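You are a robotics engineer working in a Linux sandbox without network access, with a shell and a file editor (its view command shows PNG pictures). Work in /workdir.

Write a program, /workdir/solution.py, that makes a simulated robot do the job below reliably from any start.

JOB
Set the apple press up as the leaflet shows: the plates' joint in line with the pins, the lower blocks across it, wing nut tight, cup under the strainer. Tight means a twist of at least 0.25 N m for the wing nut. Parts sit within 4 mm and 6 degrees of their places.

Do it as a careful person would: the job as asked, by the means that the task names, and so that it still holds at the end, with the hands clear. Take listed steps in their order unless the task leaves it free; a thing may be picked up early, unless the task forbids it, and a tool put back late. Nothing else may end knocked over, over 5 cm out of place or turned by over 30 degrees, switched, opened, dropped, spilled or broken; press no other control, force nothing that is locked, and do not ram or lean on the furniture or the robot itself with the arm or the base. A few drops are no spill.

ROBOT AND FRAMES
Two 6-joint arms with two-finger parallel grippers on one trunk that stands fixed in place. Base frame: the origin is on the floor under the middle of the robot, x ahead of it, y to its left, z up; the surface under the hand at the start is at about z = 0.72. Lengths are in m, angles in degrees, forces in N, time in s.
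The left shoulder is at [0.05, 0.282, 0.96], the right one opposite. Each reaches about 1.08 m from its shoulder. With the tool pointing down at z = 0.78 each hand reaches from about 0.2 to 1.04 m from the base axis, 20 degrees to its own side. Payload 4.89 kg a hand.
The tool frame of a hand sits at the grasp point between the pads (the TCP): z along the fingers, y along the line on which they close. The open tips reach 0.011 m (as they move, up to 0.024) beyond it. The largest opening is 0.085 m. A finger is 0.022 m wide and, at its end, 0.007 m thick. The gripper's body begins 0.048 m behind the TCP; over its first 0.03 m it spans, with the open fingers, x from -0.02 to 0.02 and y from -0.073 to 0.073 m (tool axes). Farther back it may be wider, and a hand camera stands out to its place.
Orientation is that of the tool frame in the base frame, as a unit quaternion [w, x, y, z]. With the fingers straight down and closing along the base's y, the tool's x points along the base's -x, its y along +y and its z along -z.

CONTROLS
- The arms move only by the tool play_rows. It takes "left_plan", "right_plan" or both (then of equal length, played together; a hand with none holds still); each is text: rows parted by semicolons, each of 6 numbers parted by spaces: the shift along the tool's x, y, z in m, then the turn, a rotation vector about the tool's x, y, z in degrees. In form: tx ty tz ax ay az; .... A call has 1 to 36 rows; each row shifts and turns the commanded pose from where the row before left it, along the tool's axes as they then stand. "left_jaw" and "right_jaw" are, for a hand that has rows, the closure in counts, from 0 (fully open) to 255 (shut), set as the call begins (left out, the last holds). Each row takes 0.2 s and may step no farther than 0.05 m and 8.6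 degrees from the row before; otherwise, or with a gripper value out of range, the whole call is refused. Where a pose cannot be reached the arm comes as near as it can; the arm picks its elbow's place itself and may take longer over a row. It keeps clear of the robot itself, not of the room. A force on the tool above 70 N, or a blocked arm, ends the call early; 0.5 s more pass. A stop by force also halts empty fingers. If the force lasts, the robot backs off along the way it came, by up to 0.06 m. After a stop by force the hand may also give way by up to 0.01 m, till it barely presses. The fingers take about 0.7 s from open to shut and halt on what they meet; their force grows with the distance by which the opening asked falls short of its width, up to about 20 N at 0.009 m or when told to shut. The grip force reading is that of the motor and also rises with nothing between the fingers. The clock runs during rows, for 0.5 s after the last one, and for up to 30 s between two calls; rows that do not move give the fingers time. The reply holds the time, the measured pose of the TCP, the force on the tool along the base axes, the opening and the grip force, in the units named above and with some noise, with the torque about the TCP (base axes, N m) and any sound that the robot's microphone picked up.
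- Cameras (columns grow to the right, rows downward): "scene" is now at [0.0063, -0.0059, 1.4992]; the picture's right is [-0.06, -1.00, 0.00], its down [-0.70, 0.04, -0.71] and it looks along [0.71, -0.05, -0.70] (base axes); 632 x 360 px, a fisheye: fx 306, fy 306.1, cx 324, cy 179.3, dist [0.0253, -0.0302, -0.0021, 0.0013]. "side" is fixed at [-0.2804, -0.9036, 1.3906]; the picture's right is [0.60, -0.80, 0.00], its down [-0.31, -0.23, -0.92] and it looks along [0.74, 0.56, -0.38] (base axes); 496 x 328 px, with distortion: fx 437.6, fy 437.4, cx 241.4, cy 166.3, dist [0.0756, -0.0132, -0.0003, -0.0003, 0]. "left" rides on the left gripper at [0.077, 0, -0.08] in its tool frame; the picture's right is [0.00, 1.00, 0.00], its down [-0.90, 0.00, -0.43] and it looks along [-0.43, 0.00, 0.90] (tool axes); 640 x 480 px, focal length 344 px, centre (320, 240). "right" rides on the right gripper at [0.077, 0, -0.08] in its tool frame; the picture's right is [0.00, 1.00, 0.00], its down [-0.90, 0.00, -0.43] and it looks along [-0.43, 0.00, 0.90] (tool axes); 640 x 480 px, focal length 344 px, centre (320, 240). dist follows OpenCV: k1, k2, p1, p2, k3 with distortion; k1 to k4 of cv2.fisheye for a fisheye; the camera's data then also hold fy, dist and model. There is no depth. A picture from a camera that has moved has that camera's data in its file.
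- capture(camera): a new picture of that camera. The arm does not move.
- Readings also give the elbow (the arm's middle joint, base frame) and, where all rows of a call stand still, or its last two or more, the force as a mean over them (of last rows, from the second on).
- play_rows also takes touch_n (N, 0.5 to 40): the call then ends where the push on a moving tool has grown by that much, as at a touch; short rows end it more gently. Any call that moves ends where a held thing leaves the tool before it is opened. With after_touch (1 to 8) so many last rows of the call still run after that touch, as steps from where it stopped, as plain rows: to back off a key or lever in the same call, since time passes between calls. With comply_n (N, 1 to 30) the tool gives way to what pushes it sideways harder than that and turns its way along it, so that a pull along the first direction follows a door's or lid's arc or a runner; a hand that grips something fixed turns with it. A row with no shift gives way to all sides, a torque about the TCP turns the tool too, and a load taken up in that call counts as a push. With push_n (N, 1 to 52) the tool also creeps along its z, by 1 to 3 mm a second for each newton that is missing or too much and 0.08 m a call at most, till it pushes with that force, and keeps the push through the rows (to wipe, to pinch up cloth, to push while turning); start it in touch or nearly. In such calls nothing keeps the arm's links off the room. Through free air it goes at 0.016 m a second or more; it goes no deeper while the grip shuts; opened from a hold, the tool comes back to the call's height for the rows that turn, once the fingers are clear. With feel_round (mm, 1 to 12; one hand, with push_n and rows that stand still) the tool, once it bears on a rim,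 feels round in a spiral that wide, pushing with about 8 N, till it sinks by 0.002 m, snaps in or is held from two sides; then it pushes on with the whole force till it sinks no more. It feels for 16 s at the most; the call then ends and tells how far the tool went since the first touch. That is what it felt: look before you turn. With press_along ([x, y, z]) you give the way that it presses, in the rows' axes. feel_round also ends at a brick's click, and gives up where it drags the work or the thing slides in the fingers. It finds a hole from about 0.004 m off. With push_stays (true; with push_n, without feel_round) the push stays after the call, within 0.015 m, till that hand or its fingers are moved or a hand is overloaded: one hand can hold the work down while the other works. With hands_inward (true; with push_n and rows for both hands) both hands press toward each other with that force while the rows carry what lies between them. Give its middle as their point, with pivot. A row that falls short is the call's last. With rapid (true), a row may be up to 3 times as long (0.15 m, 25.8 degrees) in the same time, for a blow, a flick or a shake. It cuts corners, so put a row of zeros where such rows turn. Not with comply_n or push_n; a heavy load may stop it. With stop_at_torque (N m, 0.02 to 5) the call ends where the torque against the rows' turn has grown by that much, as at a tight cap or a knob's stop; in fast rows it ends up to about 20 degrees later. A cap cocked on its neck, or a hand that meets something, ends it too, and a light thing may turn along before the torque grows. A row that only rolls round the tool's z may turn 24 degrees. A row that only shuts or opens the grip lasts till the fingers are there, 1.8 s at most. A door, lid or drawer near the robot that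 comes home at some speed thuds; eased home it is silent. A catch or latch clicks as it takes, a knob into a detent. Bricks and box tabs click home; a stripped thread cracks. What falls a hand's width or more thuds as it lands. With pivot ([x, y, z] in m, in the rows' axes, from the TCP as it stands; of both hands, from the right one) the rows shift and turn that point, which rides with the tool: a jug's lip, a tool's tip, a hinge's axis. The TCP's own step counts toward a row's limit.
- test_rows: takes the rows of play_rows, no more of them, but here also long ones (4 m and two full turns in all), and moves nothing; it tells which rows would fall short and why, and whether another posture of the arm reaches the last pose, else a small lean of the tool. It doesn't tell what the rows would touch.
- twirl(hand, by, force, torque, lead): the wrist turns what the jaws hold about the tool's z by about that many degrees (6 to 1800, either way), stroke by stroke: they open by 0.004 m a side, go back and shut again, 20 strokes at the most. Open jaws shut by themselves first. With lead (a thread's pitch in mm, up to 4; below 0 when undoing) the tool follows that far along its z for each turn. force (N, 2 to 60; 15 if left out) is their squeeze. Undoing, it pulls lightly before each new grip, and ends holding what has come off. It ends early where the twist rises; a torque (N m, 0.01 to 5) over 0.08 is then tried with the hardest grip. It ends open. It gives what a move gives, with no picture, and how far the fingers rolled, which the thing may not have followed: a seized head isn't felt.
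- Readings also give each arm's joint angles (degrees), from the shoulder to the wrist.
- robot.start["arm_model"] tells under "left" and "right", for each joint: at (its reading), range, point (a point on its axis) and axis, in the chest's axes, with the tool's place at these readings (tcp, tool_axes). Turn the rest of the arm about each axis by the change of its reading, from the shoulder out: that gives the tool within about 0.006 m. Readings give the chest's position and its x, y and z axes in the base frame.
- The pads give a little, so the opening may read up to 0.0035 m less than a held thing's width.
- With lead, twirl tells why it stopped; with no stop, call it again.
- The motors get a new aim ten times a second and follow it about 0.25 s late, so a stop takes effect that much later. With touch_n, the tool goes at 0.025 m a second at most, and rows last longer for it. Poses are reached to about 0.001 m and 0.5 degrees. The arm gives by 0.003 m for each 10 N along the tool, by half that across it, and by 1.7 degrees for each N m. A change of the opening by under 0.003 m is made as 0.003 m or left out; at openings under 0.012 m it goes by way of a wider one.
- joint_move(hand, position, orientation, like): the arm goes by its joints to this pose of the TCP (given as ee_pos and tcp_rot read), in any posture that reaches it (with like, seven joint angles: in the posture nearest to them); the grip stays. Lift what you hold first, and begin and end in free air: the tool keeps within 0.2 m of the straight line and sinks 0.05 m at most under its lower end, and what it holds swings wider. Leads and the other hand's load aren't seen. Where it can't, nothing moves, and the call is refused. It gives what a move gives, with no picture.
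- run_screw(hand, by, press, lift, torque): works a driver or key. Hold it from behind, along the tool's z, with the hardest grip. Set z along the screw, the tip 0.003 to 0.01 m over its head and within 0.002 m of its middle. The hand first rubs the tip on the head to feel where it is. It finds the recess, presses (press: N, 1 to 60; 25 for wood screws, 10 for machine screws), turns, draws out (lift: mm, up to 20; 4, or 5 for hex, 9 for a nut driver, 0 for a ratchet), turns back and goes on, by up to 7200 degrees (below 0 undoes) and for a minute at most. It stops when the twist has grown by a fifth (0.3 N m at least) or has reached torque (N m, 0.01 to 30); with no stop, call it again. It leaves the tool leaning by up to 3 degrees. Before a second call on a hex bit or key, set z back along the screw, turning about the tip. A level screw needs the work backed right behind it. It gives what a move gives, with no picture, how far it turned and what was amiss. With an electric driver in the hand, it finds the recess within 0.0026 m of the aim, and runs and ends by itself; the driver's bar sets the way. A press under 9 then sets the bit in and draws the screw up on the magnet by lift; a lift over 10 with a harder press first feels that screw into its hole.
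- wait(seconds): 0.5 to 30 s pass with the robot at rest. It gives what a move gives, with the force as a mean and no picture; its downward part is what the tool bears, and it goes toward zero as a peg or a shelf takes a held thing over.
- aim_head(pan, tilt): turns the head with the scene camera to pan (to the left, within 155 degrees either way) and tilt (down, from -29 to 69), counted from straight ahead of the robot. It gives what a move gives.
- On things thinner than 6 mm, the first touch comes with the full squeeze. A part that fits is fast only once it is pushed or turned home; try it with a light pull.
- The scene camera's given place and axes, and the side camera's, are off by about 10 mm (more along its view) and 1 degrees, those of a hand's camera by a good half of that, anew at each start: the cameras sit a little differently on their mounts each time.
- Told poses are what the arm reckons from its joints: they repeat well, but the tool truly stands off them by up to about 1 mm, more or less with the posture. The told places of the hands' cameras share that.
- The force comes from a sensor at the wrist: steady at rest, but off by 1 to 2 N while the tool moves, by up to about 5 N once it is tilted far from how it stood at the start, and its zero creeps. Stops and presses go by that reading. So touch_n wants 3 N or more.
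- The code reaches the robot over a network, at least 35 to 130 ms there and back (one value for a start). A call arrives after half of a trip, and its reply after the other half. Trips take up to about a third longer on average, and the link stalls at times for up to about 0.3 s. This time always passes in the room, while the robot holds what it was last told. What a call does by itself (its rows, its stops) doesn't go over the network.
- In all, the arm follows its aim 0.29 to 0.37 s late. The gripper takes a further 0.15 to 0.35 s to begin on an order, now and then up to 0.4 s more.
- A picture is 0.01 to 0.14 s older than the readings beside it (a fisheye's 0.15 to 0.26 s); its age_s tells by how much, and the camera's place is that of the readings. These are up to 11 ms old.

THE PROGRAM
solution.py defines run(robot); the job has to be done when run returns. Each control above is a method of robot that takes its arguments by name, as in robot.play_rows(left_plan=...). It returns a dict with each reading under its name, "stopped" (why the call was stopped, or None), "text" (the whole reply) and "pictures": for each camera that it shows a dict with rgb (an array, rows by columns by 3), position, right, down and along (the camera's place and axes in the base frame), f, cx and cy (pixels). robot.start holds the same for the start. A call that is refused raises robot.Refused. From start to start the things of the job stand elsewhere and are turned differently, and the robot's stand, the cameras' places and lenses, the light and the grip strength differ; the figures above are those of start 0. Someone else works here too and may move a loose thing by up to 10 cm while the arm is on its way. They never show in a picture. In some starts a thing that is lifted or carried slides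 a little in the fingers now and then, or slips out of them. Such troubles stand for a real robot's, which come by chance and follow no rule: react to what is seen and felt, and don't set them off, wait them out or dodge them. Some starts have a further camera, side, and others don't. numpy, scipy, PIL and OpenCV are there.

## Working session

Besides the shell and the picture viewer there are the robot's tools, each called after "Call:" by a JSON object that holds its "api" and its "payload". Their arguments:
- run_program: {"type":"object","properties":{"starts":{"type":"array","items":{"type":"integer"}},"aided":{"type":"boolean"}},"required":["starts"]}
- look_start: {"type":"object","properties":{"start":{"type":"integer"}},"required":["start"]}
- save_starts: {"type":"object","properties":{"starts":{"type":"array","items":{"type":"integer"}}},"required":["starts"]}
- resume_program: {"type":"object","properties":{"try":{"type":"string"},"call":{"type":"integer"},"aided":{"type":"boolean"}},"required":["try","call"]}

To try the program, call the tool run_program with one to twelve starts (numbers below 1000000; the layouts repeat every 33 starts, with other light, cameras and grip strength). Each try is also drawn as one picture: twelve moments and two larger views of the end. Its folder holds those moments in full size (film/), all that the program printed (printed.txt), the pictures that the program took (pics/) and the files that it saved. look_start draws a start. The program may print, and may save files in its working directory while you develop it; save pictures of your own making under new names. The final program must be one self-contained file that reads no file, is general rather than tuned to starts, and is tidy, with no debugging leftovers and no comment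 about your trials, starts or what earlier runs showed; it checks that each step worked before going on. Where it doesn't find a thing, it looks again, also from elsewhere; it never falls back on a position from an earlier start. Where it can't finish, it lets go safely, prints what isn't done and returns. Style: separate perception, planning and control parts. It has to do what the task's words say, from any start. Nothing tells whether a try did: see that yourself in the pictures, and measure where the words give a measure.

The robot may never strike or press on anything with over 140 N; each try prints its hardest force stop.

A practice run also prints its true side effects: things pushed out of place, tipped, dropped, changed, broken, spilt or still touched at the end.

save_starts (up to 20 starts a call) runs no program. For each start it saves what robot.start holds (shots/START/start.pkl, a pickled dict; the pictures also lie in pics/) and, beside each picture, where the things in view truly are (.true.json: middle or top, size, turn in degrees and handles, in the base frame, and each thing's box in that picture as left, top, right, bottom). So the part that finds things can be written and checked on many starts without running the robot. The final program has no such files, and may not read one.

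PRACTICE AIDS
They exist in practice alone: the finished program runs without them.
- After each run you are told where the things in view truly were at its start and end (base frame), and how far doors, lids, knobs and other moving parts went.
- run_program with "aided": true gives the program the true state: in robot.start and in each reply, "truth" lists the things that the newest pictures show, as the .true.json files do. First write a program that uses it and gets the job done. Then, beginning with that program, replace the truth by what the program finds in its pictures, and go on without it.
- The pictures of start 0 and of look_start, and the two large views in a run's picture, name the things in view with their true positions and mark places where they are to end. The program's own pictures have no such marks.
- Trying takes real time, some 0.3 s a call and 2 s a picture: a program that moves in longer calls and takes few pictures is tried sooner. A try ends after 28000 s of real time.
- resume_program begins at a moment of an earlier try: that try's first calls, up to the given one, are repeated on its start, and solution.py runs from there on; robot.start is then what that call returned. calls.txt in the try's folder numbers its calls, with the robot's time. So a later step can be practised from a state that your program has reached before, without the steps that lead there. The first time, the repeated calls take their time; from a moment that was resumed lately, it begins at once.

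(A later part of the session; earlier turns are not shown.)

```bash
cd /workdir; cat src/j_handling.py
```

```text
# =============================================================================
# Control: handling the parts
# =============================================================================

TIGHT = 0.45  # N m, well over what counts as tight
FAINT = 0.2  # a fit with less support shows nothing
SNUG = 0.7  # the share of the job's tolerance within which a part is left alone
PROBES = 0.0011 * np.array([(0, 0), (0, -1), (1, 0), (-1, 0), (0, 1), (1, -1), (-1, -1), (1, 1), (-1, 1)])


class Handler:
    """Takes, places and turns the parts."""

    def __init__(self, scout):
        self.scout, self.scene, self.planner = scout, scout.scene, scout.planner

    def transfer(self, plan, seats):
        """Carries out a plan. Whatever happens, the hand ends up empty and off the table."""
        arm, part = plan.arm, plan.part
        self.take(plan)
        try:
            arm.move([shifted(arm.aim, z=LIFT)], step=0.015)
            self.bring(plan, seats if plan.seat.final else [plan.seat])
        except Mishap:
            if arm.holding:
                with suppress(Mishap):
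                    self.bring(plan, self.planner.landings(arm, part.kind))
            raise
        finally:
            if part.at is None:
                part.lose(arm.tool[:3, 3])
                self.let_go(arm)

    def take(self, plan):
        """Grips a part, and notes how it lies in the hand."""
        arm, part = plan.arm, plan.part
        self.scout.go(arm, shifted(plan.source @ plan.hold.tool, z=HOVER), plan.hold.gap)
        self.scout.recheck(arm, part)
        if not self.planner.still_free(plan):
            raise Mishap(f"something has been put beside the {part.kind}")
        grasp = variant_like(part.at, plan.source, PERIODS.get(part.kind, 0)) @ plan.hold.tool
        part.lose()
        arm.move([shifted(grasp, z=0.045)])
        arm.correct(shifted(grasp, z=0.04))
        arm.feel([grasp])
        off = (inverse(arm.tool) @ grasp)[:3, 3]
        if length(off) > 0.0025 or not arm.grip(plan.hold.width):
            self.scene.refuted.append((part.kind, plan.source))
            arm.set_gap(max(plan.hold.gap, arm.gap + RELEASE))
            arm.move([shifted(arm.aim, z=HOVER)], step=0.02)
            raise Mishap(f"the {part.kind} was not in the fingers")
        plan.held = plan.gripped = pose(off * (1, 0, 1)) @ inverse(plan.hold.tool)

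    def let_go(self, arm):
        """Empties a hand and raises it. What is still in the fingers is first lowered till it rests on something."""
        arm.holding = 0.0
        arm.link.rest()
        if arm.gap > 0.002 and arm.read("grip_force") > 10:
            arm.feel([at_height(arm.aim, self.scene.floor + 0.015)], step=0.005)
        arm.set_gap(arm.gap + RELEASE)
        arm.feel([shifted(arm.aim, z=max(self.scene.floor + 0.12 - arm.aim[2, 3], 0.02))], 8, 0.01)

    def bring(self, plan, seats):
        """Sets a held part on one of some seats. Where it does not go in, it is tried a little to each side."""
        arm, kind = plan.arm, plan.part.kind
        if plan.seat not in seats and not self.planner.reroute(plan, seats):
            raise Mishap(f"there is no place for the {kind}")
        for tries, probe in enumerate(PROBES):
            self.approach(plan)
            seen = self.inspect(plan, closely=tries > 0 or kind == "pin")
            if seen.support > FAINT:
                plan.held = inverse(arm.tool) @ seen.at @ pose((*probe, 0))
            if (seen.support <= FAINT and plan.seat.final) or not self.planner.reroute(plan, seats):
                raise Mishap(f"the {kind} has shifted too far in the fingers")
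            self.approach(plan)
            if self.lower(plan):
                return self.leave(plan)
        raise Mishap(f"{plan.seat.name} does not go in")

    def inspect(self, plan, closely):
        """Looks how a part lies in the fingers. Where it matters or the part has slid, the other hand looks too."""
        arm, kind, views = plan.arm, plan.part.kind, [plan.arm.look()]
        seen = sight_held(views, kind, plan.gripped, plan.hold.contact, self.scene.bodies())
        if plan.seat.final and (closely or seen.moved):
            try:
                views += self.scout.second_view(arm.partner, views[0], (SHAPES[kind], arm.tool @ plan.gripped))
            finally:
                self.scout.park(arm.partner)
        return sight_held(views, kind, plan.gripped, plan.hold.contact, self.scene.bodies()) if views[1:] else seen

    def approach(self, plan):
        """Takes a held part to the start of its way."""
        arm, entry = plan.arm, plan.route(self.scene.press)[0]
        near = length((entry - arm.aim)[:3, 3]) < 0.02 and length(turn_of(inverse(arm.aim) @ entry)) < 20
        path = [entry] if near else self.planner.travel(arm, arm.aim, entry, arm.gap, plan.part, plan.held)
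        if path is None:
            raise Mishap(f"there is no way on with the {plan.part.kind}")
        arm.move(path)

    def lower(self, plan):
        """Feels a held part along its way onto its seat. Returns whether it got there; if not, the hand backs out."""
        arm, seat, seated = plan.arm, plan.seat, False
        *way, end = plan.route(self.scene.press)
        below, passed = shifted(end, z=0 if seat.slack else -0.004), way[:1]
        try:
            arm.correct(way[0])
            for station in way[1:]:
                if arm.feel([station]):
                    break
                passed.append(station)
            else:
                arm.correct(way[-1])
                arm.feel([below], step=0.002)
            seated = length((arm.tool - end)[:3, 3]) < seat.leeway and (not seat.stroke or self.engage(plan))
            if seated and seat.threaded and arm.tool[2, 3] > end[2, 3] + 0.003:
                arm.feel([below], 12, 0.002)
        finally:
            if not seated:
                arm.move(passed[::-1], step=0.01)
        return seated

    def engage(self, plan):
        """Starts the held nut on its thread. Returns whether it withstands a light pull."""
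        arm, tool = plan.arm, inverse(plan.held)
        start = shifted(plan.goal, z=arm.tool[2, 3] - (plan.goal @ tool)[2, 3] - 0.001)
        arm.play([start @ upright(yaw=-angle) @ tool for angle in np.linspace(0, plan.seat.stroke, 11)])
        turned, height = arm.aim, arm.tool[2, 3]
        arm.play([shifted(turned, z=0.003)] * 4)
        holds = arm.tool[2, 3] - height < 0.0012
        arm.play([shifted(turned, z=0.001)] * 2 if holds else arm.rows_through([shifted(turned, z=0.01)], 0.005))
        return holds

    def leave(self, plan):
        """Lets go of a part, looks how it sits, and sets it right if it is a little off."""
        part, seat, press = plan.part, plan.seat, self.scene.press
        views = self.release(plan)
        for _ in range(2):
            if seat.final and not seat.threaded and SNUG < seat.miss(press, part.at) < 2.6 and lean_of(part.at) < 6:
                self.adjust(plan)
                views = self.release(plan)
        if seat.final and seat.miss(press, part.at) > 1:
            part.fell_from = part.at[:3, 3]
            raise Mishap(f"{seat.name} does not sit as it should")
        part.seat, part.fell_from = seat if seat.final else None, None
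        if lean_of(part.at) > 20:
            part.lose(part.at[:3, 3])
        if seat.final:
            self.scout.check_stack(views)

    def release(self, plan):
        """Opens the hand and draws back. Notes where the part is then seen, or else was felt. Returns the views."""
        arm, part, seat, press = plan.arm, plan.part, plan.seat, self.scene.press
        arm.set_gap(arm.gap + RELEASE)
        arm.move(plan.way_out(press, arm.aim), step=0.015)
        part.at = felt = plan.goal @ upright(yaw=-seat.stroke)
        if seat.stroke:
            return []
        views, context = [arm.look()], self.scene.bodies(part)
        sighted = sight_threaded if seat.threaded else sight_resting
        seen = sighted(views, part.kind, felt, context)
        if seat.final and (seen.support <= FAINT or seat.miss(press, seen.at) > (1 if seat.threaded else 0.9 * SNUG)):
            views += self.scout.second_view(arm, views[0], part.body, part)
            seen = sighted(views, part.kind, felt, context)
        if seen.support > FAINT:
            part.at = seen.at
            return views
        part.lose(felt[:3, 3])
        views = self.scout.search(part, [felt])
        if part.at is None:
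            part.at = felt
        elif not (seat.final and seat.miss(press, part.at) < 1):
            raise Mishap(f"the {part.kind} has not stayed where it was put")
        return views

    def adjust(self, plan):
        """Takes a part once more where it rests, and shifts it onto its seat."""
        arm, part, end = plan.arm, plan.part, plan.route(self.scene.press)[-1]
        off = variant_like(part.at, plan.goal, plan.seat.period) @ inverse(plan.goal)
        way_in = [off @ tool for tool in (*plan.way_out(self.scene.press, end)[::-1], end)]
        self.scout.go(arm, way_in[0], plan.hold.width + RELEASE)
        part.lose()
        if not arm.feel(way_in[1:]) and arm.grip(plan.hold.width):
            arm.feel([shifted(arm.aim, z=0.003), shifted(end, z=0.003)], 8, 0.002)
            arm.feel([shifted(arm.aim, z=-0.007)], step=0.002)

    def drag(self, part):
        """Presses on a part with shut fingers and drags it to where a hand can take it."""
        found = self.planner.drag(part)
        if found is None:
            part.lose()
            raise Mishap(f"there is no way to take the {part.kind}")
        arm, tool, way = found
        self.scout.go(arm, shifted(tool, z=HOVER), 0.0)
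        self.scout.recheck(arm, part)
        part.lose()
        arm.correct(shifted(tool, z=HOVER))
        if arm.feel([shifted(tool, z=-0.012)], step=0.002) and arm.tool[2, 3] < tool[2, 3] + 0.005:
            pressed = shifted(arm.aim, z=-0.003)
            arm.feel([pressed, shifted(pressed, *way)], 25)
            part.last = part.last + way
        arm.move([shifted(arm.aim, z=HOVER)], step=0.015)

    def tighten(self, nut):
        """Cranks the nut down by its wings with shut fingers, and makes sure that it is home and tight."""
        scene, arms = self.scene, sorted(self.scout.arms, key=lambda arm: apart(arm.aim, nut.at))
        crank = next(filter(None, (self.planner.crank(arm, nut) for arm in arms)), None)
        if crank is None:
            raise Mishap("no arm can go round the nut")
        arm = crank.arm
        self.scout.go(arm, crank.tool(0, 0.045), 0.0)
        arm.set_gap(0.0)
        if arm.feel([crank.tool(0)]):
            arm.move([crank.tool(0, 0.045)], step=0.015)
            nut.at = nut.at @ upright(yaw=60)
            raise Mishap("the fingers met the nut from above")
        turned, tight = 0.0, False
        while not tight and turned < crank.travel + 720:
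            if arm.play([crank.tool(turned + angle) for angle in range(20, 241, 20)], touch_n=7):
                turned, tight = self.wrench(crank, turned + 120 + wrapped(crank.turn(arm.tool) - turned - 120))
            else:
                turned += 240
        arm.move([crank.tool(turned - 25)], step=0.005)
        arm.move([crank.tool(turned - 25, 0.06)], step=0.015)
        if not tight:
            nut.lose(nut.at[:3, 3])
            raise Mishap("the nut turns without end")
        nut.at = crank.nut_at(turned)
        if nut.at[2, 3] > scene.floor + NUT_HOME + 0.0035:
            raise Mishap("the nut has jammed before it is home")

    @staticmethod
    def wrench(crank, turned):
        """Turns on in small steps from where the nut resists. Returns how far it came, and whether the nut is tight."""
        arm = crank.arm
        arm.play([crank.tool(turned - 10)] * 5)
        slack = arm.twist(crank.centre)
        for _ in range(24):
            turned += 5
            arm.play([crank.tool(turned)] * 4)
            if arm.twist(crank.centre) - slack > TIGHT:
                return turned, True
        return turned, False
```

```bash
cd /workdir; cat tmp/calls.py; python tmp/calls.py 034_start77 100 125; grep -n . runs/034_start77*/debug.txt | head -80
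```

```text
"""calls.py RUN a b : brief listing of calls"""
import sys; sys.path.insert(0,'/workdir')
from dev import *
L=load_log(sys.argv[1])
for i in range(int(sys.argv[2]),int(sys.argv[3])+1):
    n,a,r=L[i]
    if n=='capture': print(i,'capture',a['camera']); continue
    if 'refused' in r: print(i,n,r); continue
    h=next((h for h in('left','right') if h+'_plan' in a),None)
    if h: last=h
    h=h or globals().get('last','left')
    rows=len(a.get(h+'_plan','').split(';')) if h+'_plan' in a else 0
    print(i,n[:4],h[0],rows,{k:v for k,v in a.items() if 'plan' not in k},'t',round(r['time_s'],1),np.round(r[h+'_ee_pos'],4),'gap',r[h+'_finger_gap'],'F',r[h+'_force'],(r['stopped'] or '')[:70], [x for x in r['text'].splitlines() if 'sound' in x.lower() or 'heard' in x.lower()])
100 play r 30 {} t 282.4 [ 0.7863 -0.1926  0.9806] gap 0.0145 F [-0.2, 0.4, 0.1]  []
101 wait r 0 {'seconds': 0.5} t 283.5 [ 0.7863 -0.1925  0.9807] gap 0.0145 F [0.1, 0.2, 0.0]  []
102 capture right
103 play l 32 {'left_jaw': 0} t 291.7 [ 0.5991 -0.1426  1.0385] gap 0.0851 F [-2.5, 0.4, 0.9]  []
104 wait l 0 {'seconds': 0.5} t 292.9 [ 0.5991 -0.1425  1.0386] gap 0.0851 F [-2.8, 0.1, 0.6]  []
105 play l 1 {} t 293.9 [ 0.6021 -0.1427  1.039 ] gap 0.0851 F [-3.0, 0.9, 0.8]  []
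106 wait l 0 {'seconds': 0.5} t 295.0 [ 0.6021 -0.1427  1.0389] gap 0.0851 F [-3.3, 1.1, 0.5]  []
107 capture left
108 play l 32 {'left_jaw': 0} t 302.7 [0.4008 0.4955 1.1148] gap 0.0851 F [-0.2, -0.9, 0.1]  []
109 play r 1 {} t 306.8 [ 0.7858 -0.1952  0.9825] gap 0.0145 F [0.0, -0.2, 0.0]  []
110 wait r 0 {'seconds': 0.5} t 307.9 [ 0.7859 -0.1952  0.9825] gap 0.0145 F [0.2, -0.2, 0.2]  []
111 play r 1 {} t 308.9 [ 0.787  -0.1966  0.9814] gap 0.0145 F [0.0, -0.1, 0.2]  []
112 play r 5 {'touch_n': 5.0} t 310.8 [ 0.7871 -0.1964  0.9613] gap 0.0145 F [-0.1, -0.1, 1.0]  []
113 wait r 0 {'seconds': 0.5} t 311.9 [ 0.787  -0.1964  0.9612] gap 0.0145 F [-0.1, -0.1, 0.8]  []
114 play r 1 {} t 312.9 [ 0.7861 -0.1962  0.9612] gap 0.0145 F [0.4, 0.0, 0.3]  []
115 play r 26 {'touch_n': 5.0} t 314.8 [ 0.7859 -0.1963  0.956 ] gap 0.0145 F [0.4, 0.2, 1.7] stopped in row 6 (right hand): the force on the tool changed by as muc []
116 play r 3 {} t 316.3 [ 0.7867 -0.1963  0.9813] gap 0.0145 F [-0.3, -0.6, 0.0]  []
117 play r 1 {} t 317.3 [ 0.7867 -0.1963  0.9814] gap 0.0145 F [-0.2, -0.6, 0.1]  []
118 wait r 0 {'seconds': 0.5} t 318.5 [ 0.7867 -0.1963  0.9814] gap 0.0145 F [-0.1, -0.7, 0.1]  []
119 capture right
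120 play l 32 {'left_jaw': 0} t 326.7 [ 0.603  -0.1461  1.0372] gap 0.0851 F [-2.7, 0.9, 0.9]  []
121 wait l 0 {'seconds': 0.5} t 327.9 [ 0.603  -0.1459  1.0373] gap 0.0851 F [-2.8, 0.7, 0.9]  []
122 play l 1 {} t 328.9 [ 0.6019 -0.1468  1.0393] gap 0.0851 F [-3.0, 1.0, 1.2]  []
123 wait l 0 {'seconds': 0.5} t 330.1 [ 0.6019 -0.1469  1.0393] gap 0.0851 F [-3.2, 0.8, 1.1]  []
124 capture left
125 play l 32 {'left_jaw': 0} t 337.7 [0.3988 0.4948 1.1156] gap 0.0851 F [-0.2, -1.0, 0.0]  []
1:[30] calibrated 6 0.72 [ -0.54  -0.26 -14.52   0.03  -0.19   0.46   0.    -0.15  -6.07  -0.19]
2:[56] calibrated 5 0.74 [-2.11  4.29  3.04 -0.16 -0.4   0.29 -0.62 -1.76  4.54  0.12]
3:[56] missing []
4:[56] plan left the pin opposite the spout 1.41 lean 10  [-268.  -56.    4.] [-0. -0. 60.]
5:[68]    held 1 False 0.8 [ 0.  -0.2  1.2] [-0.1  0.6  0. ]
6:[71]    anchor [ 1.8 -3.1 -4.6] [ 0.2 -0.1  0. ]
7:[72]    held 2 False 0.84 [ 0.5 -0.2  1. ] [-0.2  0.4  0. ]
8:[80]    lower the pin opposite the spout True [ 0.1 -0.5  0.9]
9:[84]    sits 0.8 [-0.3 -0.1 -1.8] [ 0.1  0.  -0. ] miss 0.36
10:[84] plan right the pin by the spout 1.76 lean 20  [-287.  -10.    4.] [  0.  -0. 120.]
11:[102]    held 1 False 0.68 [-0.8 -0.4  1.7] [-0.2  0.5  0. ]
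12:[107]    anchor [-0.   0.6 -1.3] [-0.1 -0.1 -0.1]
13:[108]    held 2 False 0.65 [-2.4 -0.4  3.1] [-0.3  0.3  0. ]
14:[116]    lower the pin by the spout False [ 0.4  0.  70.9]
15:[119]    held 1 False 0.7 [-0.3 -0.1  1.4] [-0.   0.3  0. ]
16:[124]    anchor [-0.   0.6 -1.5] [-0.1 -0.1 -0.1]
17:[125]    held 2 True 0.7 [-9.1 -0.1  6.1] [-0.2  2.9  0. ]
18:[133]    lower the pin by the spout False [ 0.2 -0.9 71. ]
19:[136]    held 1 False 0.73 [-0.4 -0.5  1.5] [-0.3  0.3  0. ]
20:[139]    anchor [-0.2  0.3 -0.4] [-0.1 -0.   0. ]
21:[140]    held 2 True 0.72 [-8.6 -0.7  5.5] [-0.6  3.1 -0. ]
22:[148]    lower the pin by the spout False [-0.6 -0.  71.5]
23:[151]    held 1 False 0.7 [-0.4 -0.2  1.5] [-0.1  0.2  0. ]
24:[156]    anchor [-0.4  0.1 -0.5] [-0.1 -0.  -0. ]
25:[157]    held 2 True 0.7 [-6.8 -0.2  4.6] [-0.1  2.4 -0. ]
26:[165]    lower the pin by the spout False [-0.4 -1.  71.1]
27:[168]    held 1 False 0.74 [ 0.5 -0.1  1.2] [-0.1 -0.4 -0. ]
28:[171]    anchor [-0.2  0.2 -0.3] [-0.1 -0.  -0. ]
29:[172]    held 2 True 0.73 [-7.3 -0.1  5.2] [-0.1  2.1 -0. ]
30:[179]    lower the pin by the spout True [-0.6  1.8  1.5]
31:[183]    sits 0.77 [ 0.2 -0.4  4.1] [ 0.1 -0.  -0. ] miss 0.82
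32:[183] plan right the front half plate 0.46 lean 10  [  46. -187.    0.] [ -0.  -0. 152.]
33:[195]    held 1 False 0.72 [-0.4  1.9  3.1] [0.6 0.2 0.3]
34:[203]    lower the front half plate False [-34.5  -0.3  42.2]
35:[206]    held 1 False 0.7 [-0.2  1.9  2.9] [0.9 0.2 0.5]
36:[209]    anchor [-0.5  0.1 -1. ] [0.  0.  0.2]
37:[210]    held 2 False 0.58 [-0.7  2.7  3.3] [1.5 0.6 0.1]
38:[218]    lower the front half plate False [-35.4   0.2  41.8]
39:[221]    held 1 True 0.75 [-0.6  2.8  3. ] [2.  0.6 0.3]
40:[224]    anchor [-0.3  0.1 -0.9] [0.  0.  0.1]
41:[225]    held 2 False 0.59 [-0.7  2.9  2.9] [2.1 0.8 0.3]
42:[233]    lower the front half plate False [-35.1  -0.2  41.8]
43:[236]    held 1 True 0.74 [-0.4  2.9  2.5] [2.5 0.7 0.7]
44:[241]    anchor [-0.5  0.1 -0.9] [0.  0.1 0.1]
45:[244]    held 2 False 0.57 [-0.4  2.8  2.6] [2.2 0.6 0.5]
46:[252]    lower the front half plate False [-35.7   0.4  41.9]
47:[255]    held 1 True 0.74 [-0.3  2.9  2.5] [2.5 0.6 0.8]
48:[260]    anchor [-0.5  0.  -0.8] [0.  0.  0.2]
49:[261]    held 2 False 0.58 [-0.4  3.   2.3] [2.7 0.9 0.8]
50:[269]    lower the front half plate False [-34.6   0.2  41.7]
51:[272]    held 1 True 0.73 [-0.2  3.   2.2] [2.8 0.7 1. ]
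52:[275]    anchor [-0.4  0.1 -0.9] [0.  0.  0.2]
53:[278]    held 2 False 0.56 [-0.3  3.1  2.2] [2.9 0.9 1. ]
54:[286]    lower the front half plate False [-35.2  -0.6  41.4]
55:[289]    held 1 True 0.73 [-0.3  3.2  2.2] [3.1 0.9 1. ]
56:[294]    anchor [-0.4  0.2 -0.9] [0.  0.  0.2]
57:[295]    held 2 False 0.57 [-0.3  3.2  2.2] [3.  1.  0.8]
58:[303]    lower the front half plate False [-35.2  -0.3  41.7]
59:[306]    held 1 True 0.75 [-0.2  3.4  1.7] [3.7 1.1 1.3]
60:[309]    anchor [-0.6  0.1 -1. ] [0.  0.  0.2]
61:[310]    held 2 False 0.57 [-0.2  3.3  1.5] [3.6 1.2 1.3]
62:[318]    lower the front half plate False [-34.7  -0.9  42. ]
63:[321]    held 1 True 0.74 [-0.1  3.5  1.5] [4.  1.2 1.4]
64:[324]    anchor [-0.4  0.1 -0.9] [-0.   0.   0.2]
65:[325]    held 2 False 0.58 [-0.2  3.6  1.5] [4.1 1.4 1.4]
66:[333]    lower the front half plate False [-35.2  -0.4  42.8]
67:[336]    held 1 True 0.66 [0.  3.4 1.2] [4.1 1.1 1.4]
68:[343]    lower the plate on a free spot True [ 0.1 -0.3 -0.4]
69:[347]    sits 0.51 [-0.2  1.3 -0.2] [-0.1  0.1  0.6] miss 0.36
70:[347] Trying again: the front half plate does not go in.
71:[347] plan right the front half plate 0.16 lean 10  [-229. -271.   -0.] [   0.    0. -149.]
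72:[356] Trying again: the plate was not in the fingers.
73:[366] search plate False [363, 366] [-229. -273.   -0.] [  -0.    0. -150.]
74:[366] plan left the front half plate 0.32 lean 10  [-229. -273.   -0.] [  -0.    0. -150.]
75:[378]    held 1 False 0.77 [-0.2 -1.1  0.8] [ 0.5 -0.1  0.1]
76:[385]    lower the front half plate True [ 0.7  0.1 -0.5]
77:[389]    sits 0.89 [-0.1 -0.4 -0.6] [ 0.1 -0.  -0.3] miss 0.17
78:[389] plan left the plate on a free spot 5.99 lean 48  [-171.  243.   -1.] [  0.   0. -45.]
79:[402]    held 1 False 0.74 [-0.7  0.6  2.1] [-0.4  0.  -0.6]
80:[409]    lower the plate on a free spot True [-0.1  0.3 -0.6]
```

```bash
cd /workdir; cat src/k_job.py src/i_scout.py; cat recorder.py
```

```text
# =============================================================================
# The job
# =============================================================================

PATIENCE = 14  # how many attempts in a row may bring the job no further


class Job:
    """Follows the leaflet's steps, and after a mishap goes on from what is then found."""

    def __init__(self, scout):
        self.scout, self.scene, self.planner, self.handler = scout, scout.scene, scout.planner, Handler(scout)
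        self.nut = next(part for part in self.scene.parts if part.kind == "nut")
        self.tight = False

    def empty(self, seats):
        return [seat for seat in seats if all(part.seat is not seat for part in self.scene.parts)]

    def undone(self):
        """What remains to be done, in words."""
        seats = [f"{seat.name} is not in place" for step in STEPS for seat in self.empty(step)]
        return seats + ([] if self.tight else ["the wing nut is not tight"])

    def work(self):
        least, stalled = len(self.undone()), 0
        while self.undone() and stalled < PATIENCE:
            try:
                self.advance()
            except Mishap as mishap:
                print(f"Trying again: {mishap}.")
            least, stalled = (len(self.undone()), 0) if len(self.undone()) < least else (least, stalled + 1)

    def advance(self):
        """Does the next thing: finds a part, tightens the nut, or brings a part to its seat or nearer to it."""
        if self.nut.seat and not self.tight:
            self.handler.tighten(self.nut)
            self.tight = True
            return
        seats = next(filter(None, map(self.empty, STEPS)))
        if seats[0].kind == "block" and self.scene.on_screw():
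            self.take_off(self.scene.on_screw()[0])
            return
        if self.find(seats):
            return
        parts = self.scene.loose(seats[0].kind)
        if not parts:
            raise Hopeless(f"no {seats[0].kind} was found")
        parts = [part for part in parts if part.fallen] or parts
        if plan := self.planner.next_carry(parts, seats):
            self.handler.transfer(plan, seats)
        else:
            self.handler.drag(parts[0])

    def take_off(self, part):
        """Puts a part from the screw back on the table, so that what is under it can be set right."""
        seats = next(step for step in STEPS if step[0].kind == part.kind)
        plan = self.planner.to_table(part, seats, holds_of(part.kind))
        if plan is None:
            raise Hopeless(f"the {part.kind} cannot be taken off again")
        part.seat, part.fell_from = None, part.at[:3, 3]
        self.handler.transfer(plan, seats)

    def find(self, seats):
        """Looks for the missing parts, hardest for one that some seats need. Returns whether that changed what sits."""
        scene, kind, before = self.scene, seats[0].kind, self.undone()
        for part in scene.missing():
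            while part.at is None and part.searches < (3 if part.kind == kind and not scene.loose(kind) else 1):
                views = self.scout.search(part, [scene.press @ seat.at for seat in seats if part.kind == kind])
                if part.fallen:
                    self.scout.check_stack(views)
        for part in scene.loose(kind):
            fitting = [seat for seat in self.empty(seats) if not seat.stroke and seat.miss(scene.press, part.at) < SNUG]
            part.seat = next(iter(fitting), None)
        return self.undone() != before

    def stand_clear(self):
        for arm in self.scout.arms:
            with suppress(Mishap):
                if arm.holding:
                    self.handler.let_go(arm)
                self.scout.park(arm)


def run(robot):
    job = None
    try:
        job = Job(Scout(Link(robot)))
        job.scout.take_stock()
        job.work()
    except Exception as trouble:
        print(f"Giving up: {trouble}.")
    if job is not None:
        job.stand_clear()
    undone = ["nothing has been set up"] if job is None else job.undone()
    print(f"Not done: {'; '.join(undone)}." if undone else "The press is set up.")
# =============================================================================
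# Control: moving about and looking
# =============================================================================

HEAD_POSES = [(0, 45), (35, 45), (-35, 45), (0, 30), (70, 45), (-70, 45)]
PRESS_MARKS = np.array([  # points that a view of the press should show
    (0, 0, 0.25), (LUG_OFFSET + 0.008, 0, 0.16), (-LUG_OFFSET - 0.008, 0, 0.16), (RING_OFFSET, 0, 0.085),
    (0, 0.07, 0.17), (0, -0.07, 0.17), (0.19, 0.1, 0.015), (0.19, -0.1, 0.015), (-0.1, -0.1, 0.015)])
CATCHES = np.array([  # points of the press on which a falling part may come to rest
    *[(*(out * heading(angle)), z) for out, z in ((0.04, 0.165), (0.092, 0.105)) for angle in range(30, 360, 60)],
    *lattice((-0.09, 0, 0.12, 0.18), (-0.09, 0.09), [0.032]), (0.17, 0, 0.032)])


class Scout:
    """Moves the arms about the scene, one at a time, and keeps the scene up to date through their cameras."""

    def __init__(self, link):
        self.link, self.arms = link, link.arms
        self.scene = Scene(self.spot_press())
        self.planner = Planner(self.scene, self.arms)
        self.lookouts = {arm: Lookout(arm, self.planner) for arm in self.arms}

    def spot_press(self):
        score, press = find_press([View(self.link.reading["pictures"]["scene"], self.link.head)])
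        for pan, tilt in HEAD_POSES:
            if score > PRESS_SCORE:
                break
            self.link.call("aim_head", pan=pan, tilt=tilt)
            self.link.rest()
            score, press = find_press([self.link.overview()])
        if score <= PRESS_SCORE:
            raise Mishap("the press was not found")
        return press

    def go(self, arm, target, gap=WIDEST):
        """Brings an empty hand to a pose, after sending the other one home."""
        self.park(arm.partner)
        self.travel(arm, target, gap)

    def park(self, arm):
        if length(arm.aim[:3, 3] - self.planner.homes[arm][:3, 3]) > 0.01:
            self.travel(arm, self.planner.homes[arm], WIDEST)

    def travel(self, arm, target, gap):
        """Moves an empty hand straight to a pose, or else up and by way of its home."""
        path = self.planner.travel(arm, arm.aim, target, gap)
        if path is None:
            above, home = at_height(arm.aim, max(arm.aim[2, 3], TABLE_HEIGHT + 0.33)), self.planner.homes[arm]
            legs = [self.planner.travel(arm, start, end, gap) for start, end in ((above, home), (home, target))]
            if any(leg is None for leg in legs):
                raise Mishap(f"the {arm.hand} arm has no way there")
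            if arm.feel([above], 8, 0.01):
                raise Mishap(f"the {arm.hand} hand cannot rise")
            path = legs[0] + legs[1]
        arm.move(path, gap)

    def survey(self, arm, points, wanted, limit):
        """Takes views until some points have been shown as well as wanted. Lessens wanted by what was seen."""
        views, enough = [], 0.04 * wanted.sum()
        while len(views) < limit and wanted.sum() > enough:
            gain, tool, quality = self.lookouts[arm].best(points, wanted, self.scene.fixtures())
            if gain < 0.06:
                break
            self.lookouts[arm].used.append(tool)
            self.go(arm, tool)
            views.append(arm.look())
            wanted -= np.minimum(quality, wanted)
        return views

    def view_along(self, arm, direction, body, hiding, keenness=1):
        """A close view of a body, much along a direction, in a list; empty if the arm can get none."""
        path = self.planner.side_view(arm, body, direction, hiding, keenness)
        if path is None:
            return []
        arm.move(path, WIDEST)
        return [anchor(arm.look(), self.scene.press, [*hiding, body])]

    def second_view(self, arm, first, body, but=None):
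        """A view of a body across the line of sight of a first one, in a list; empty if the arm can get none."""
        hiding = self.scene.bodies(but) + (first.fingers() if arm.partner.holding else [])
        return self.view_along(arm, first.tool[:3, 1], body, hiding)

    def table_points(self):
        """Points all over the free table top."""
        axes = [np.arange(low + 0.04, high, 0.04) for low, high in zip(WORK_LOW, WORK_HIGH)]
        points = carry(self.scene.press, lattice(*axes, [0.015]))
        return points[np.min([distance_to(body, points) for body in self.scene.fixtures()], axis=0) > 0.02]

    def take_stock(self):
        """Looks over the table with both hands, calibrates their cameras, and finds the press and the parts."""
        scene, views = self.scene, []
        for arm in self.arms:
            self.park(arm)
        score, leaflet = find_leaflet([self.link.overview()], scene.press)
        scene.leaflet = leaflet if score > LEAFLET_SCORE else None
        points = self.table_points()
        distances = {arm: np.linalg.norm(points - arm.kinematics.base, axis=1) for arm in self.arms}
        for arm in sorted(self.arms, key=lambda arm: -apart(self.planner.homes[arm], scene.press)):
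            own = self.survey(arm, points, 1.4 * (distances[arm] <= np.minimum(*distances.values())), 6)
            press = self.calibrate(arm, own)
            if views:
                arm.lens.drift = scene.press @ inverse(press)
                arm.aim = arm.lens.drift @ arm.aim
            else:
                scene.press = press
            views += own
        scene.leaflet = max((score, leaflet), find_leaflet(views, scene.press), key=lambda found: found[0])[1]
        scene.detect(views, scene.whole_table())

    def calibrate(self, arm, views):
        """Adds views of the press to those of an arm until its camera is calibrated.

        Returns the pose of the press as that arm reckons it.
        """
        for _ in range(3):
            views += self.survey(arm, carry(self.scene.press, PRESS_MARKS), np.full(len(PRESS_MARKS), 9.0), 3)
            if not views:
                break
            arm.lens.white = np.median([table_colour(view.rgb) for view in views], axis=0)
            calibrate_by_pads(views[-1])
            _, press = find_press(views, self.scene.press)
            if showing := views_of(views, (FRAME, press), [], 6):
                press, fit = calibrate_by_press(showing, press)
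                if fit.support > 0.4:
                    return press
        raise Mishap(f"the {arm.hand} camera could not be calibrated")

    def recheck(self, arm, part):
        """Looks at a part and its neighbours from where the hand is, and makes sure that the part has not been moved."""
        scene, views, before = self.scene, [arm.look()], part.at
        scene.detect(views, scene.table_around(before[:3, 3], 0.2), scene.in_view(views, before[:3, 3], 0.14))
        if part.at is None and part.steady:
            part.at, part.steady = before, False
        if part.at is None or apart(part.at, before) > 0.006 or lean_of(inverse(before) @ part.at) > 20:
            scene.refuted.append((part.kind, before))
            if part.fallen and part.at is not None:
                part.lose()
            raise Mishap(f"the {part.kind} has been moved")

    def search(self, part, likely=()):
        """Looks for a missing part: round where it was last, and then ever farther away. Returns the views."""
        scene, views = self.scene, []
        if not part.searches:
            for lookout in self.lookouts.values():
                lookout.used.clear()
        part.searches += 1
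        last = scene.press[:3, 3] if part.last is None else part.last
        origin = part.fell_from if part.fallen else last
        spots = np.vstack([self.table_points(), carry(scene.press, CATCHES)[:None if part.fallen else 0]])
        for centre, reach, limit in ((last, 0.21 if part.last is None else 0.13, 2), (origin, 0.3, 4), (origin, 2.0, 5)):
            points = spots[np.linalg.norm(spots[:, :2] - centre[:2], axis=1) < reach]
            wanted, new = np.full(len(points), 1.5), []
            for arm in sorted(self.arms, key=lambda arm: length(arm.kinematics.base - centre)):
                if wanted.sum() > 0.3 * len(points):
                    new += self.survey(arm, points, wanted, limit)
            views += new
            if new:
                area = scene.table_around(centre, reach + 0.1) if reach < 1 else scene.whole_table()
                guesses = [*likely, *scene.seeds_aloft(views, part)] if part.fallen else []
                scene.detect(views, area, scene.in_view(views, centre, 0.2), [(part.kind, at) for at in guesses])
            if part.at is not None and part.fallen:
                views += self.examine(part)
            if part.at is not None:
                break
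        return views

    def close_views(self, part):
        """Views of a part from two sides, as far as the nearer arm can get them."""
        arm = min(self.arms, key=lambda arm: length(arm.kinematics.base - part.at[:3, 3]))
        self.park(arm.partner)
        out, hiding = bearing(part.at[:2, 3] - arm.kinematics.base[:2]), self.scene.bodies(part)
        return [view for angle in (out - 50, out + 50)
                for view in self.view_along(arm, unit(np.r_[heading(angle), -1.3]), part.body, hiding, 8)]

    def examine(self, part):
        """Looks closely how a fallen part lies, and whether it is there at all. Returns the views."""
        scene, at, views = self.scene, part.at, self.close_views(part)
        if len(views) == 2:
            part.lose()
            guesses = [(part.kind, guess) for guess in (at, *scene.seeds_aloft(views, part)) if apart(guess, at) < 0.1]
            scene.detect(views, scene.table_around(at[:3, 3], 0.12), guesses=guesses)
        if part.at is None:
            scene.refuted.append((part.kind, at))
        return views

    def check_stack(self, views):
        """Gives up the seats of blocks that some views, and then closer ones, show to have been knocked aside."""
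        for block in self.scene.top_blocks():
            if self.scene.astray(views, block) and self.scene.astray(self.close_views(block), block):
                block.lose(block.at[:3, 3])
# ---- development recorder ----
import pickle as _pickle, time as _time, traceback as _tb, builtins as _bi, random as _random
_LIMIT, _AGAIN, _DROPS, _SKEW, _UNTIL, _TIP, _ONLY, _SPIN = 1500, 12, 0, 0, None, 0, None, 0
class _Recorder:
    def __init__(s, robot):
        s.robot, s.start, s.Refused, s.log, s.truth = robot, robot.start, robot.Refused, [], None
        s.keep('start', {}, robot.start)
    def keep(s, name, args, reply):
        r = dict(reply)
        r['pictures'] = {c: {**p, 'rgb': cv2.imencode('.png', p['rgb'], [cv2.IMWRITE_PNG_COMPRESSION, 1])[1]} for c, p in (reply.get('pictures') or {}).items()}
        s.log.append((name, args, r))
    def __getattr__(s, name):
        def call(**args):
            if len(s.log) > _LIMIT: raise _Abort('dev abort')
            try:
                reply = getattr(s.robot, name)(**args)
            except s.Refused as e:
                s.log.append((name, args, {'refused': str(e)})); raise
            s.keep(name, args, reply)
            return reply
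        return call
class _Abort(BaseException): pass
_run = run
def run(robot):
    rec = _Recorder(robot); t0 = _time.time(); again = []; events = []; out = open('debug.txt', 'w'); G = globals(); state = {}
    def note(*a): _bi.print(f'[{len(rec.log)-1}]', *a, file=out, flush=True)
    def say(*a):
        note(*a); _bi.print(f'[{len(rec.log)-1}]', *a)
        if str(a[0]).startswith('Giving'): note(_tb.format_exc())
        if str(a[0]).startswith('Trying'):
            again.append(1)
            if len(again) >= _AGAIN + 2 * _DROPS + 6 * _TIP: raise _Abort('dev abort')
    G['print'] = say
    def parts(scene): return [(p.kind, p.at, p.last, p.seat and p.seat.name) for p in scene.parts]
    def wrap(owner, name, before, after=None):
        old = owner[name] if isinstance(owner, dict) else getattr(owner, name)
        def new(*a, **k):
            e = dict(what=name, call=len(rec.log) - 1, parts=parts(state['scene']) if 'scene' in state else None, **before(*a, **k)); events.append(e)
            r = old(*a, **k)
            e['end'], e['after'] = len(rec.log) - 1, parts(state['scene']) if 'scene' in state else None
            if isinstance(r, (np.ndarray, bool, np.bool_)): e['result'] = r
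            if isinstance(r, Sighting): e['result'], e['support'], e['colour'] = r.at, r.support, r.colour
            if after:
                try: after(e, r, *a, **k)
                except Exception as x: note('note failed', name, repr(x))
            return r
        owner.__setitem__(name, new) if isinstance(owner, dict) else setattr(owner, name, new)
    look = Arm.look
    def indexed(self):
        view = look(self); view.index = len(rec.log) - 1; return view
    Arm.look = indexed
    mm = lambda v: (np.asarray(v) * 1e3).round(1)
    def dev(a, b): d = inverse(a) @ b; return f'{mm(d[:3, 3])} {turn_of(d).round(1)}'
    def local(at): d = inverse(state['scene'].press) @ at; return f'{mm(d[:3, 3]).round()} {turn_of(d).round()}'
    wrap(Scout, 'take_stock', lambda self: state.update(scene=self.scene, arms=self.arms) or {}, lambda e, r, self: note('missing', [p.kind for p in self.scene.missing()]))
    wrap(G, 'calibrate_by_press', lambda views, press: {}, lambda e, r, views, press: note('calibrated', len(views), round(r[1].support, 2), r[1].values.round(2)))
    wrap(G, 'sight_held', lambda views, kind, held, contact, *a: dict(index=views[0].index, views=[v.index for v in views], kind=kind, held=held, contact=contact),
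         lambda e, r, views, kind, held, *a: note('   held', len(views), r.moved, round(r.support, 2), dev(views[0].tool @ held, r.at)))
    wrap(G, 'anchor', lambda view, *a: dict(index=view.index, before=view.camera), lambda e, r, *a: e.update(drift=r.lens.drift) or note('   anchor', dev(e['before'], r.camera)))
    wrap(Handler, 'take', lambda self, plan: note('plan', plan.arm.hand, plan.seat.name, round(plan.cost, 2), 'lean', round(180 - lean_of(plan.hold.tool)), 'cramped' * plan.hold.cramped, local(plan.source))
         or dict(kind=plan.part.kind, hand=plan.arm.hand, source=plan.source, tool=plan.hold.tool, seat=plan.seat.name))
    wrap(Handler, 'lower', lambda self, plan: dict(kind=plan.part.kind, goal=plan.goal, held=plan.held, seat=plan.seat.name),
         lambda e, r, self, plan: note('   lower', plan.seat.name, r, mm((plan.arm.tool - plan.route(self.scene.press)[-1])[:3, 3])))
    wrap(Handler, 'release', lambda self, plan: dict(kind=plan.part.kind, goal=plan.goal, held=plan.held, stroke=plan.seat.stroke, seat=plan.seat.name),
         lambda e, r, self, plan: e.update(result=plan.part.at) or note('   sits', state.pop('support', None), dev(plan.goal, plan.part.at), 'miss', round(plan.seat.miss(self.scene.press, plan.part.at), 2)))
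    for name in ('sight_resting', 'sight_threaded'):
        def keep(*a, _old=G[name], **k):
            r = _old(*a, **k); state['support'] = round(r.support, 2); return r
        G[name] = keep
    wrap(Handler, 'adjust', lambda self, plan: say('Adjusting', plan.seat.name, dev(plan.goal, plan.part.at)) or {})
    wrap(Handler, 'drag', lambda self, part: say('Dragging', part.kind, local(part.at)) or {})
    wrap(Handler, 'let_go', lambda self, arm: note('let go', round(arm.gap, 4), local(arm.tool)) or {})
    wrench = Handler.wrench
    def wrenched(crank, turned):
        r = wrench(crank, turned); note('wrench', round(turned), r, 'of', round(crank.travel)); return r
    Handler.wrench = staticmethod(wrenched)
    wrap(Scout, 'search', lambda self, part, *a: dict(kind=part.kind, fallen=part.fallen),
         lambda e, r, self, part, *a: note('search', part.kind, part.fallen, [v.index for v in r], None if part.at is None else local(part.at)))
    wrap(Scout, 'examine', lambda self, part: dict(kind=part.kind, found=part.at), lambda e, r, self, part: note('   examine', local(e['found']), [v.index for v in r], None if part.at is None else local(part.at)))
    wrap(Scene, 'detect', lambda self, views, area, doubted=(), guesses=(): dict(guesses=guesses, refuted=list(self.refuted), views=[v.index for v in views], area=(area.frame, area.size, area.cell), doubted=[self.parts.index(p) for p in doubted], fell=[p.fell_from for p in self.parts], fallen=[p.fallen for p in self.parts]))
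    rng = _random.Random(int(sum(robot.start['left_ee_pos']) * 1e6))
    take, advance, play = Handler.take, Job.advance, Arm.play
    def skewed(self, plan):
        take(self, plan); state['drop'] = None
        if rng.random() < _SKEW:
            values = (rng.uniform(-2, 2), 0, rng.uniform(-1, 3), 0, rng.uniform(-15, 15), 0)
            plan.held = plan.gripped = nudged(plan.held, values, carry(plan.held, plan.hold.contact)); note('SKEW', np.round(values, 1))
        if state.get('drops', 0) < _DROPS and rng.random() < 0.3: state['drop'] = rng.randint(1, 24)
        if lean_of(plan.source) < 20 and state.get(plan.part.kind, 0) < _TIP:
            state[plan.part.kind] = state.get(plan.part.kind, 0) + 1; state['tip'] = plan.part.kind
    def dropping(self, poses, gap=None, **options):
        if self.holding and state.get('tip'):
            kind, width, start = state.pop('tip'), self.holding, self.aim; up = shifted(start, z=0.09); out = bearing(start[:2, 3] - self.kinematics.base[:2])
            tilts = [pose(up[:3, 3], turn((*(a * heading(out - 90 + b)), 0)) @ up[:3, :3]) for a in {'strainer': (100, 90, 80, 70), 'pin': (20,)}.get(kind, (80, 70, 60)) for b in (0, 15, -15, 30, -30)]
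            good = [t for t in tilts if np.isfinite(self.kinematics.solve(t[None])[0][0])]
            if good:
                tilt = good[0]; low = max(carry(tilt, gripper_cloud(0.085)[:, :3])[:, 2].min(), 0); low = min(low, (self.kinematics.solve(tilt[None])[2][0, :, 2] - 0.066).min())
                tilt = shifted(tilt, z=max(0.72 + 0.06 - low, -0.03)); up = shifted(up, z=max(tilt[2, 3] - up[2, 3], 0))
                play(self, self.rows_through([up, tilt], 0.02)); self.holding = 0.0; say('TIP', kind, local(self.tool)); play(self, [self.aim] * 4, min(width + 0.025, 0.085))
                play(self, self.rows_through([at_height(start, tilt[2, 3] + 0.03)], 0.02), 0.0); self.holding = width
                return play(self, [self.aim] * 2, 0.0)
        if not self.holding or not state.get('drop') or options: return play(self, poses, gap, **options)
        if len(poses) < state['drop']:
            state['drop'] -= len(poses); return play(self, poses, gap)
        k, width, self.holding = state['drop'], self.holding, 0.0; state['drop'] = None; state['drops'] = state.get('drops', 0) + 1
        play(self, poses[:k]); say('DROP', local(self.tool)); play(self, [self.aim] * 3, min(width + 0.025, 0.085)); self.holding = width
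        return play(self, [self.aim] * 6, 0.0)
    leave = Handler.leave
    def spinning(self, plan):
        if _SPIN and plan.part.kind == 'disc' and plan.seat.final and not state.get('spun'):
            state['spun'] = True; arm = plan.arm; say('SPIN'); arm.feel([shifted(arm.aim, z=-0.008)], step=0.002); low = shifted(arm.aim, z=-0.002); c = self.scene.press[:3, 3]
            arm.play([low] + [nudged(low, (0, 0, 0, 0, 0, a), c) for a in np.linspace(0, rng.choice((1, -1)) * rng.uniform(8, 20), 6)])
        return leave(self, plan)
    Handler.leave = spinning
    astray = Scene.astray
    def noted(self, views, part):
        r = astray(self, views, part)
        if r: say('Astray', part.seat.name, [v.index for v in views])
        return r
    Scene.astray = noted
    if _ONLY: STEPS[:] = [step for step in STEPS if step[0].kind in _ONLY]; Handler.tighten = lambda self, nut: None
    def advancing(self):
        if _UNTIL and not any(self.empty(step) for step in STEPS[:_UNTIL]): raise _Abort
        advance(self)
    Handler.take, Job.advance, Arm.play = skewed, advancing, dropping
    try:
        _run(rec)
    except _Abort:
        _bi.print('ABORT')
    except Exception as e:
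        _bi.print(_tb.format_exc(), file=out); _bi.print('CRASH', repr(e))
    finally:
        _pickle.dump(rec.log, open('log.pkl', 'wb'))
        if 'scene' in state:
            _pickle.dump(dict(events=events, press=state['scene'].press, leaflet=state['scene'].leaflet,
                              lenses={a.hand: (a.lens.mount, a.lens.drift, a.lens.white) for a in state['arms']}), open('events.pkl', 'wb'))
        note('wall', round(_time.time() - t0), 'cpu', round(_time.process_time())); out.close()
```

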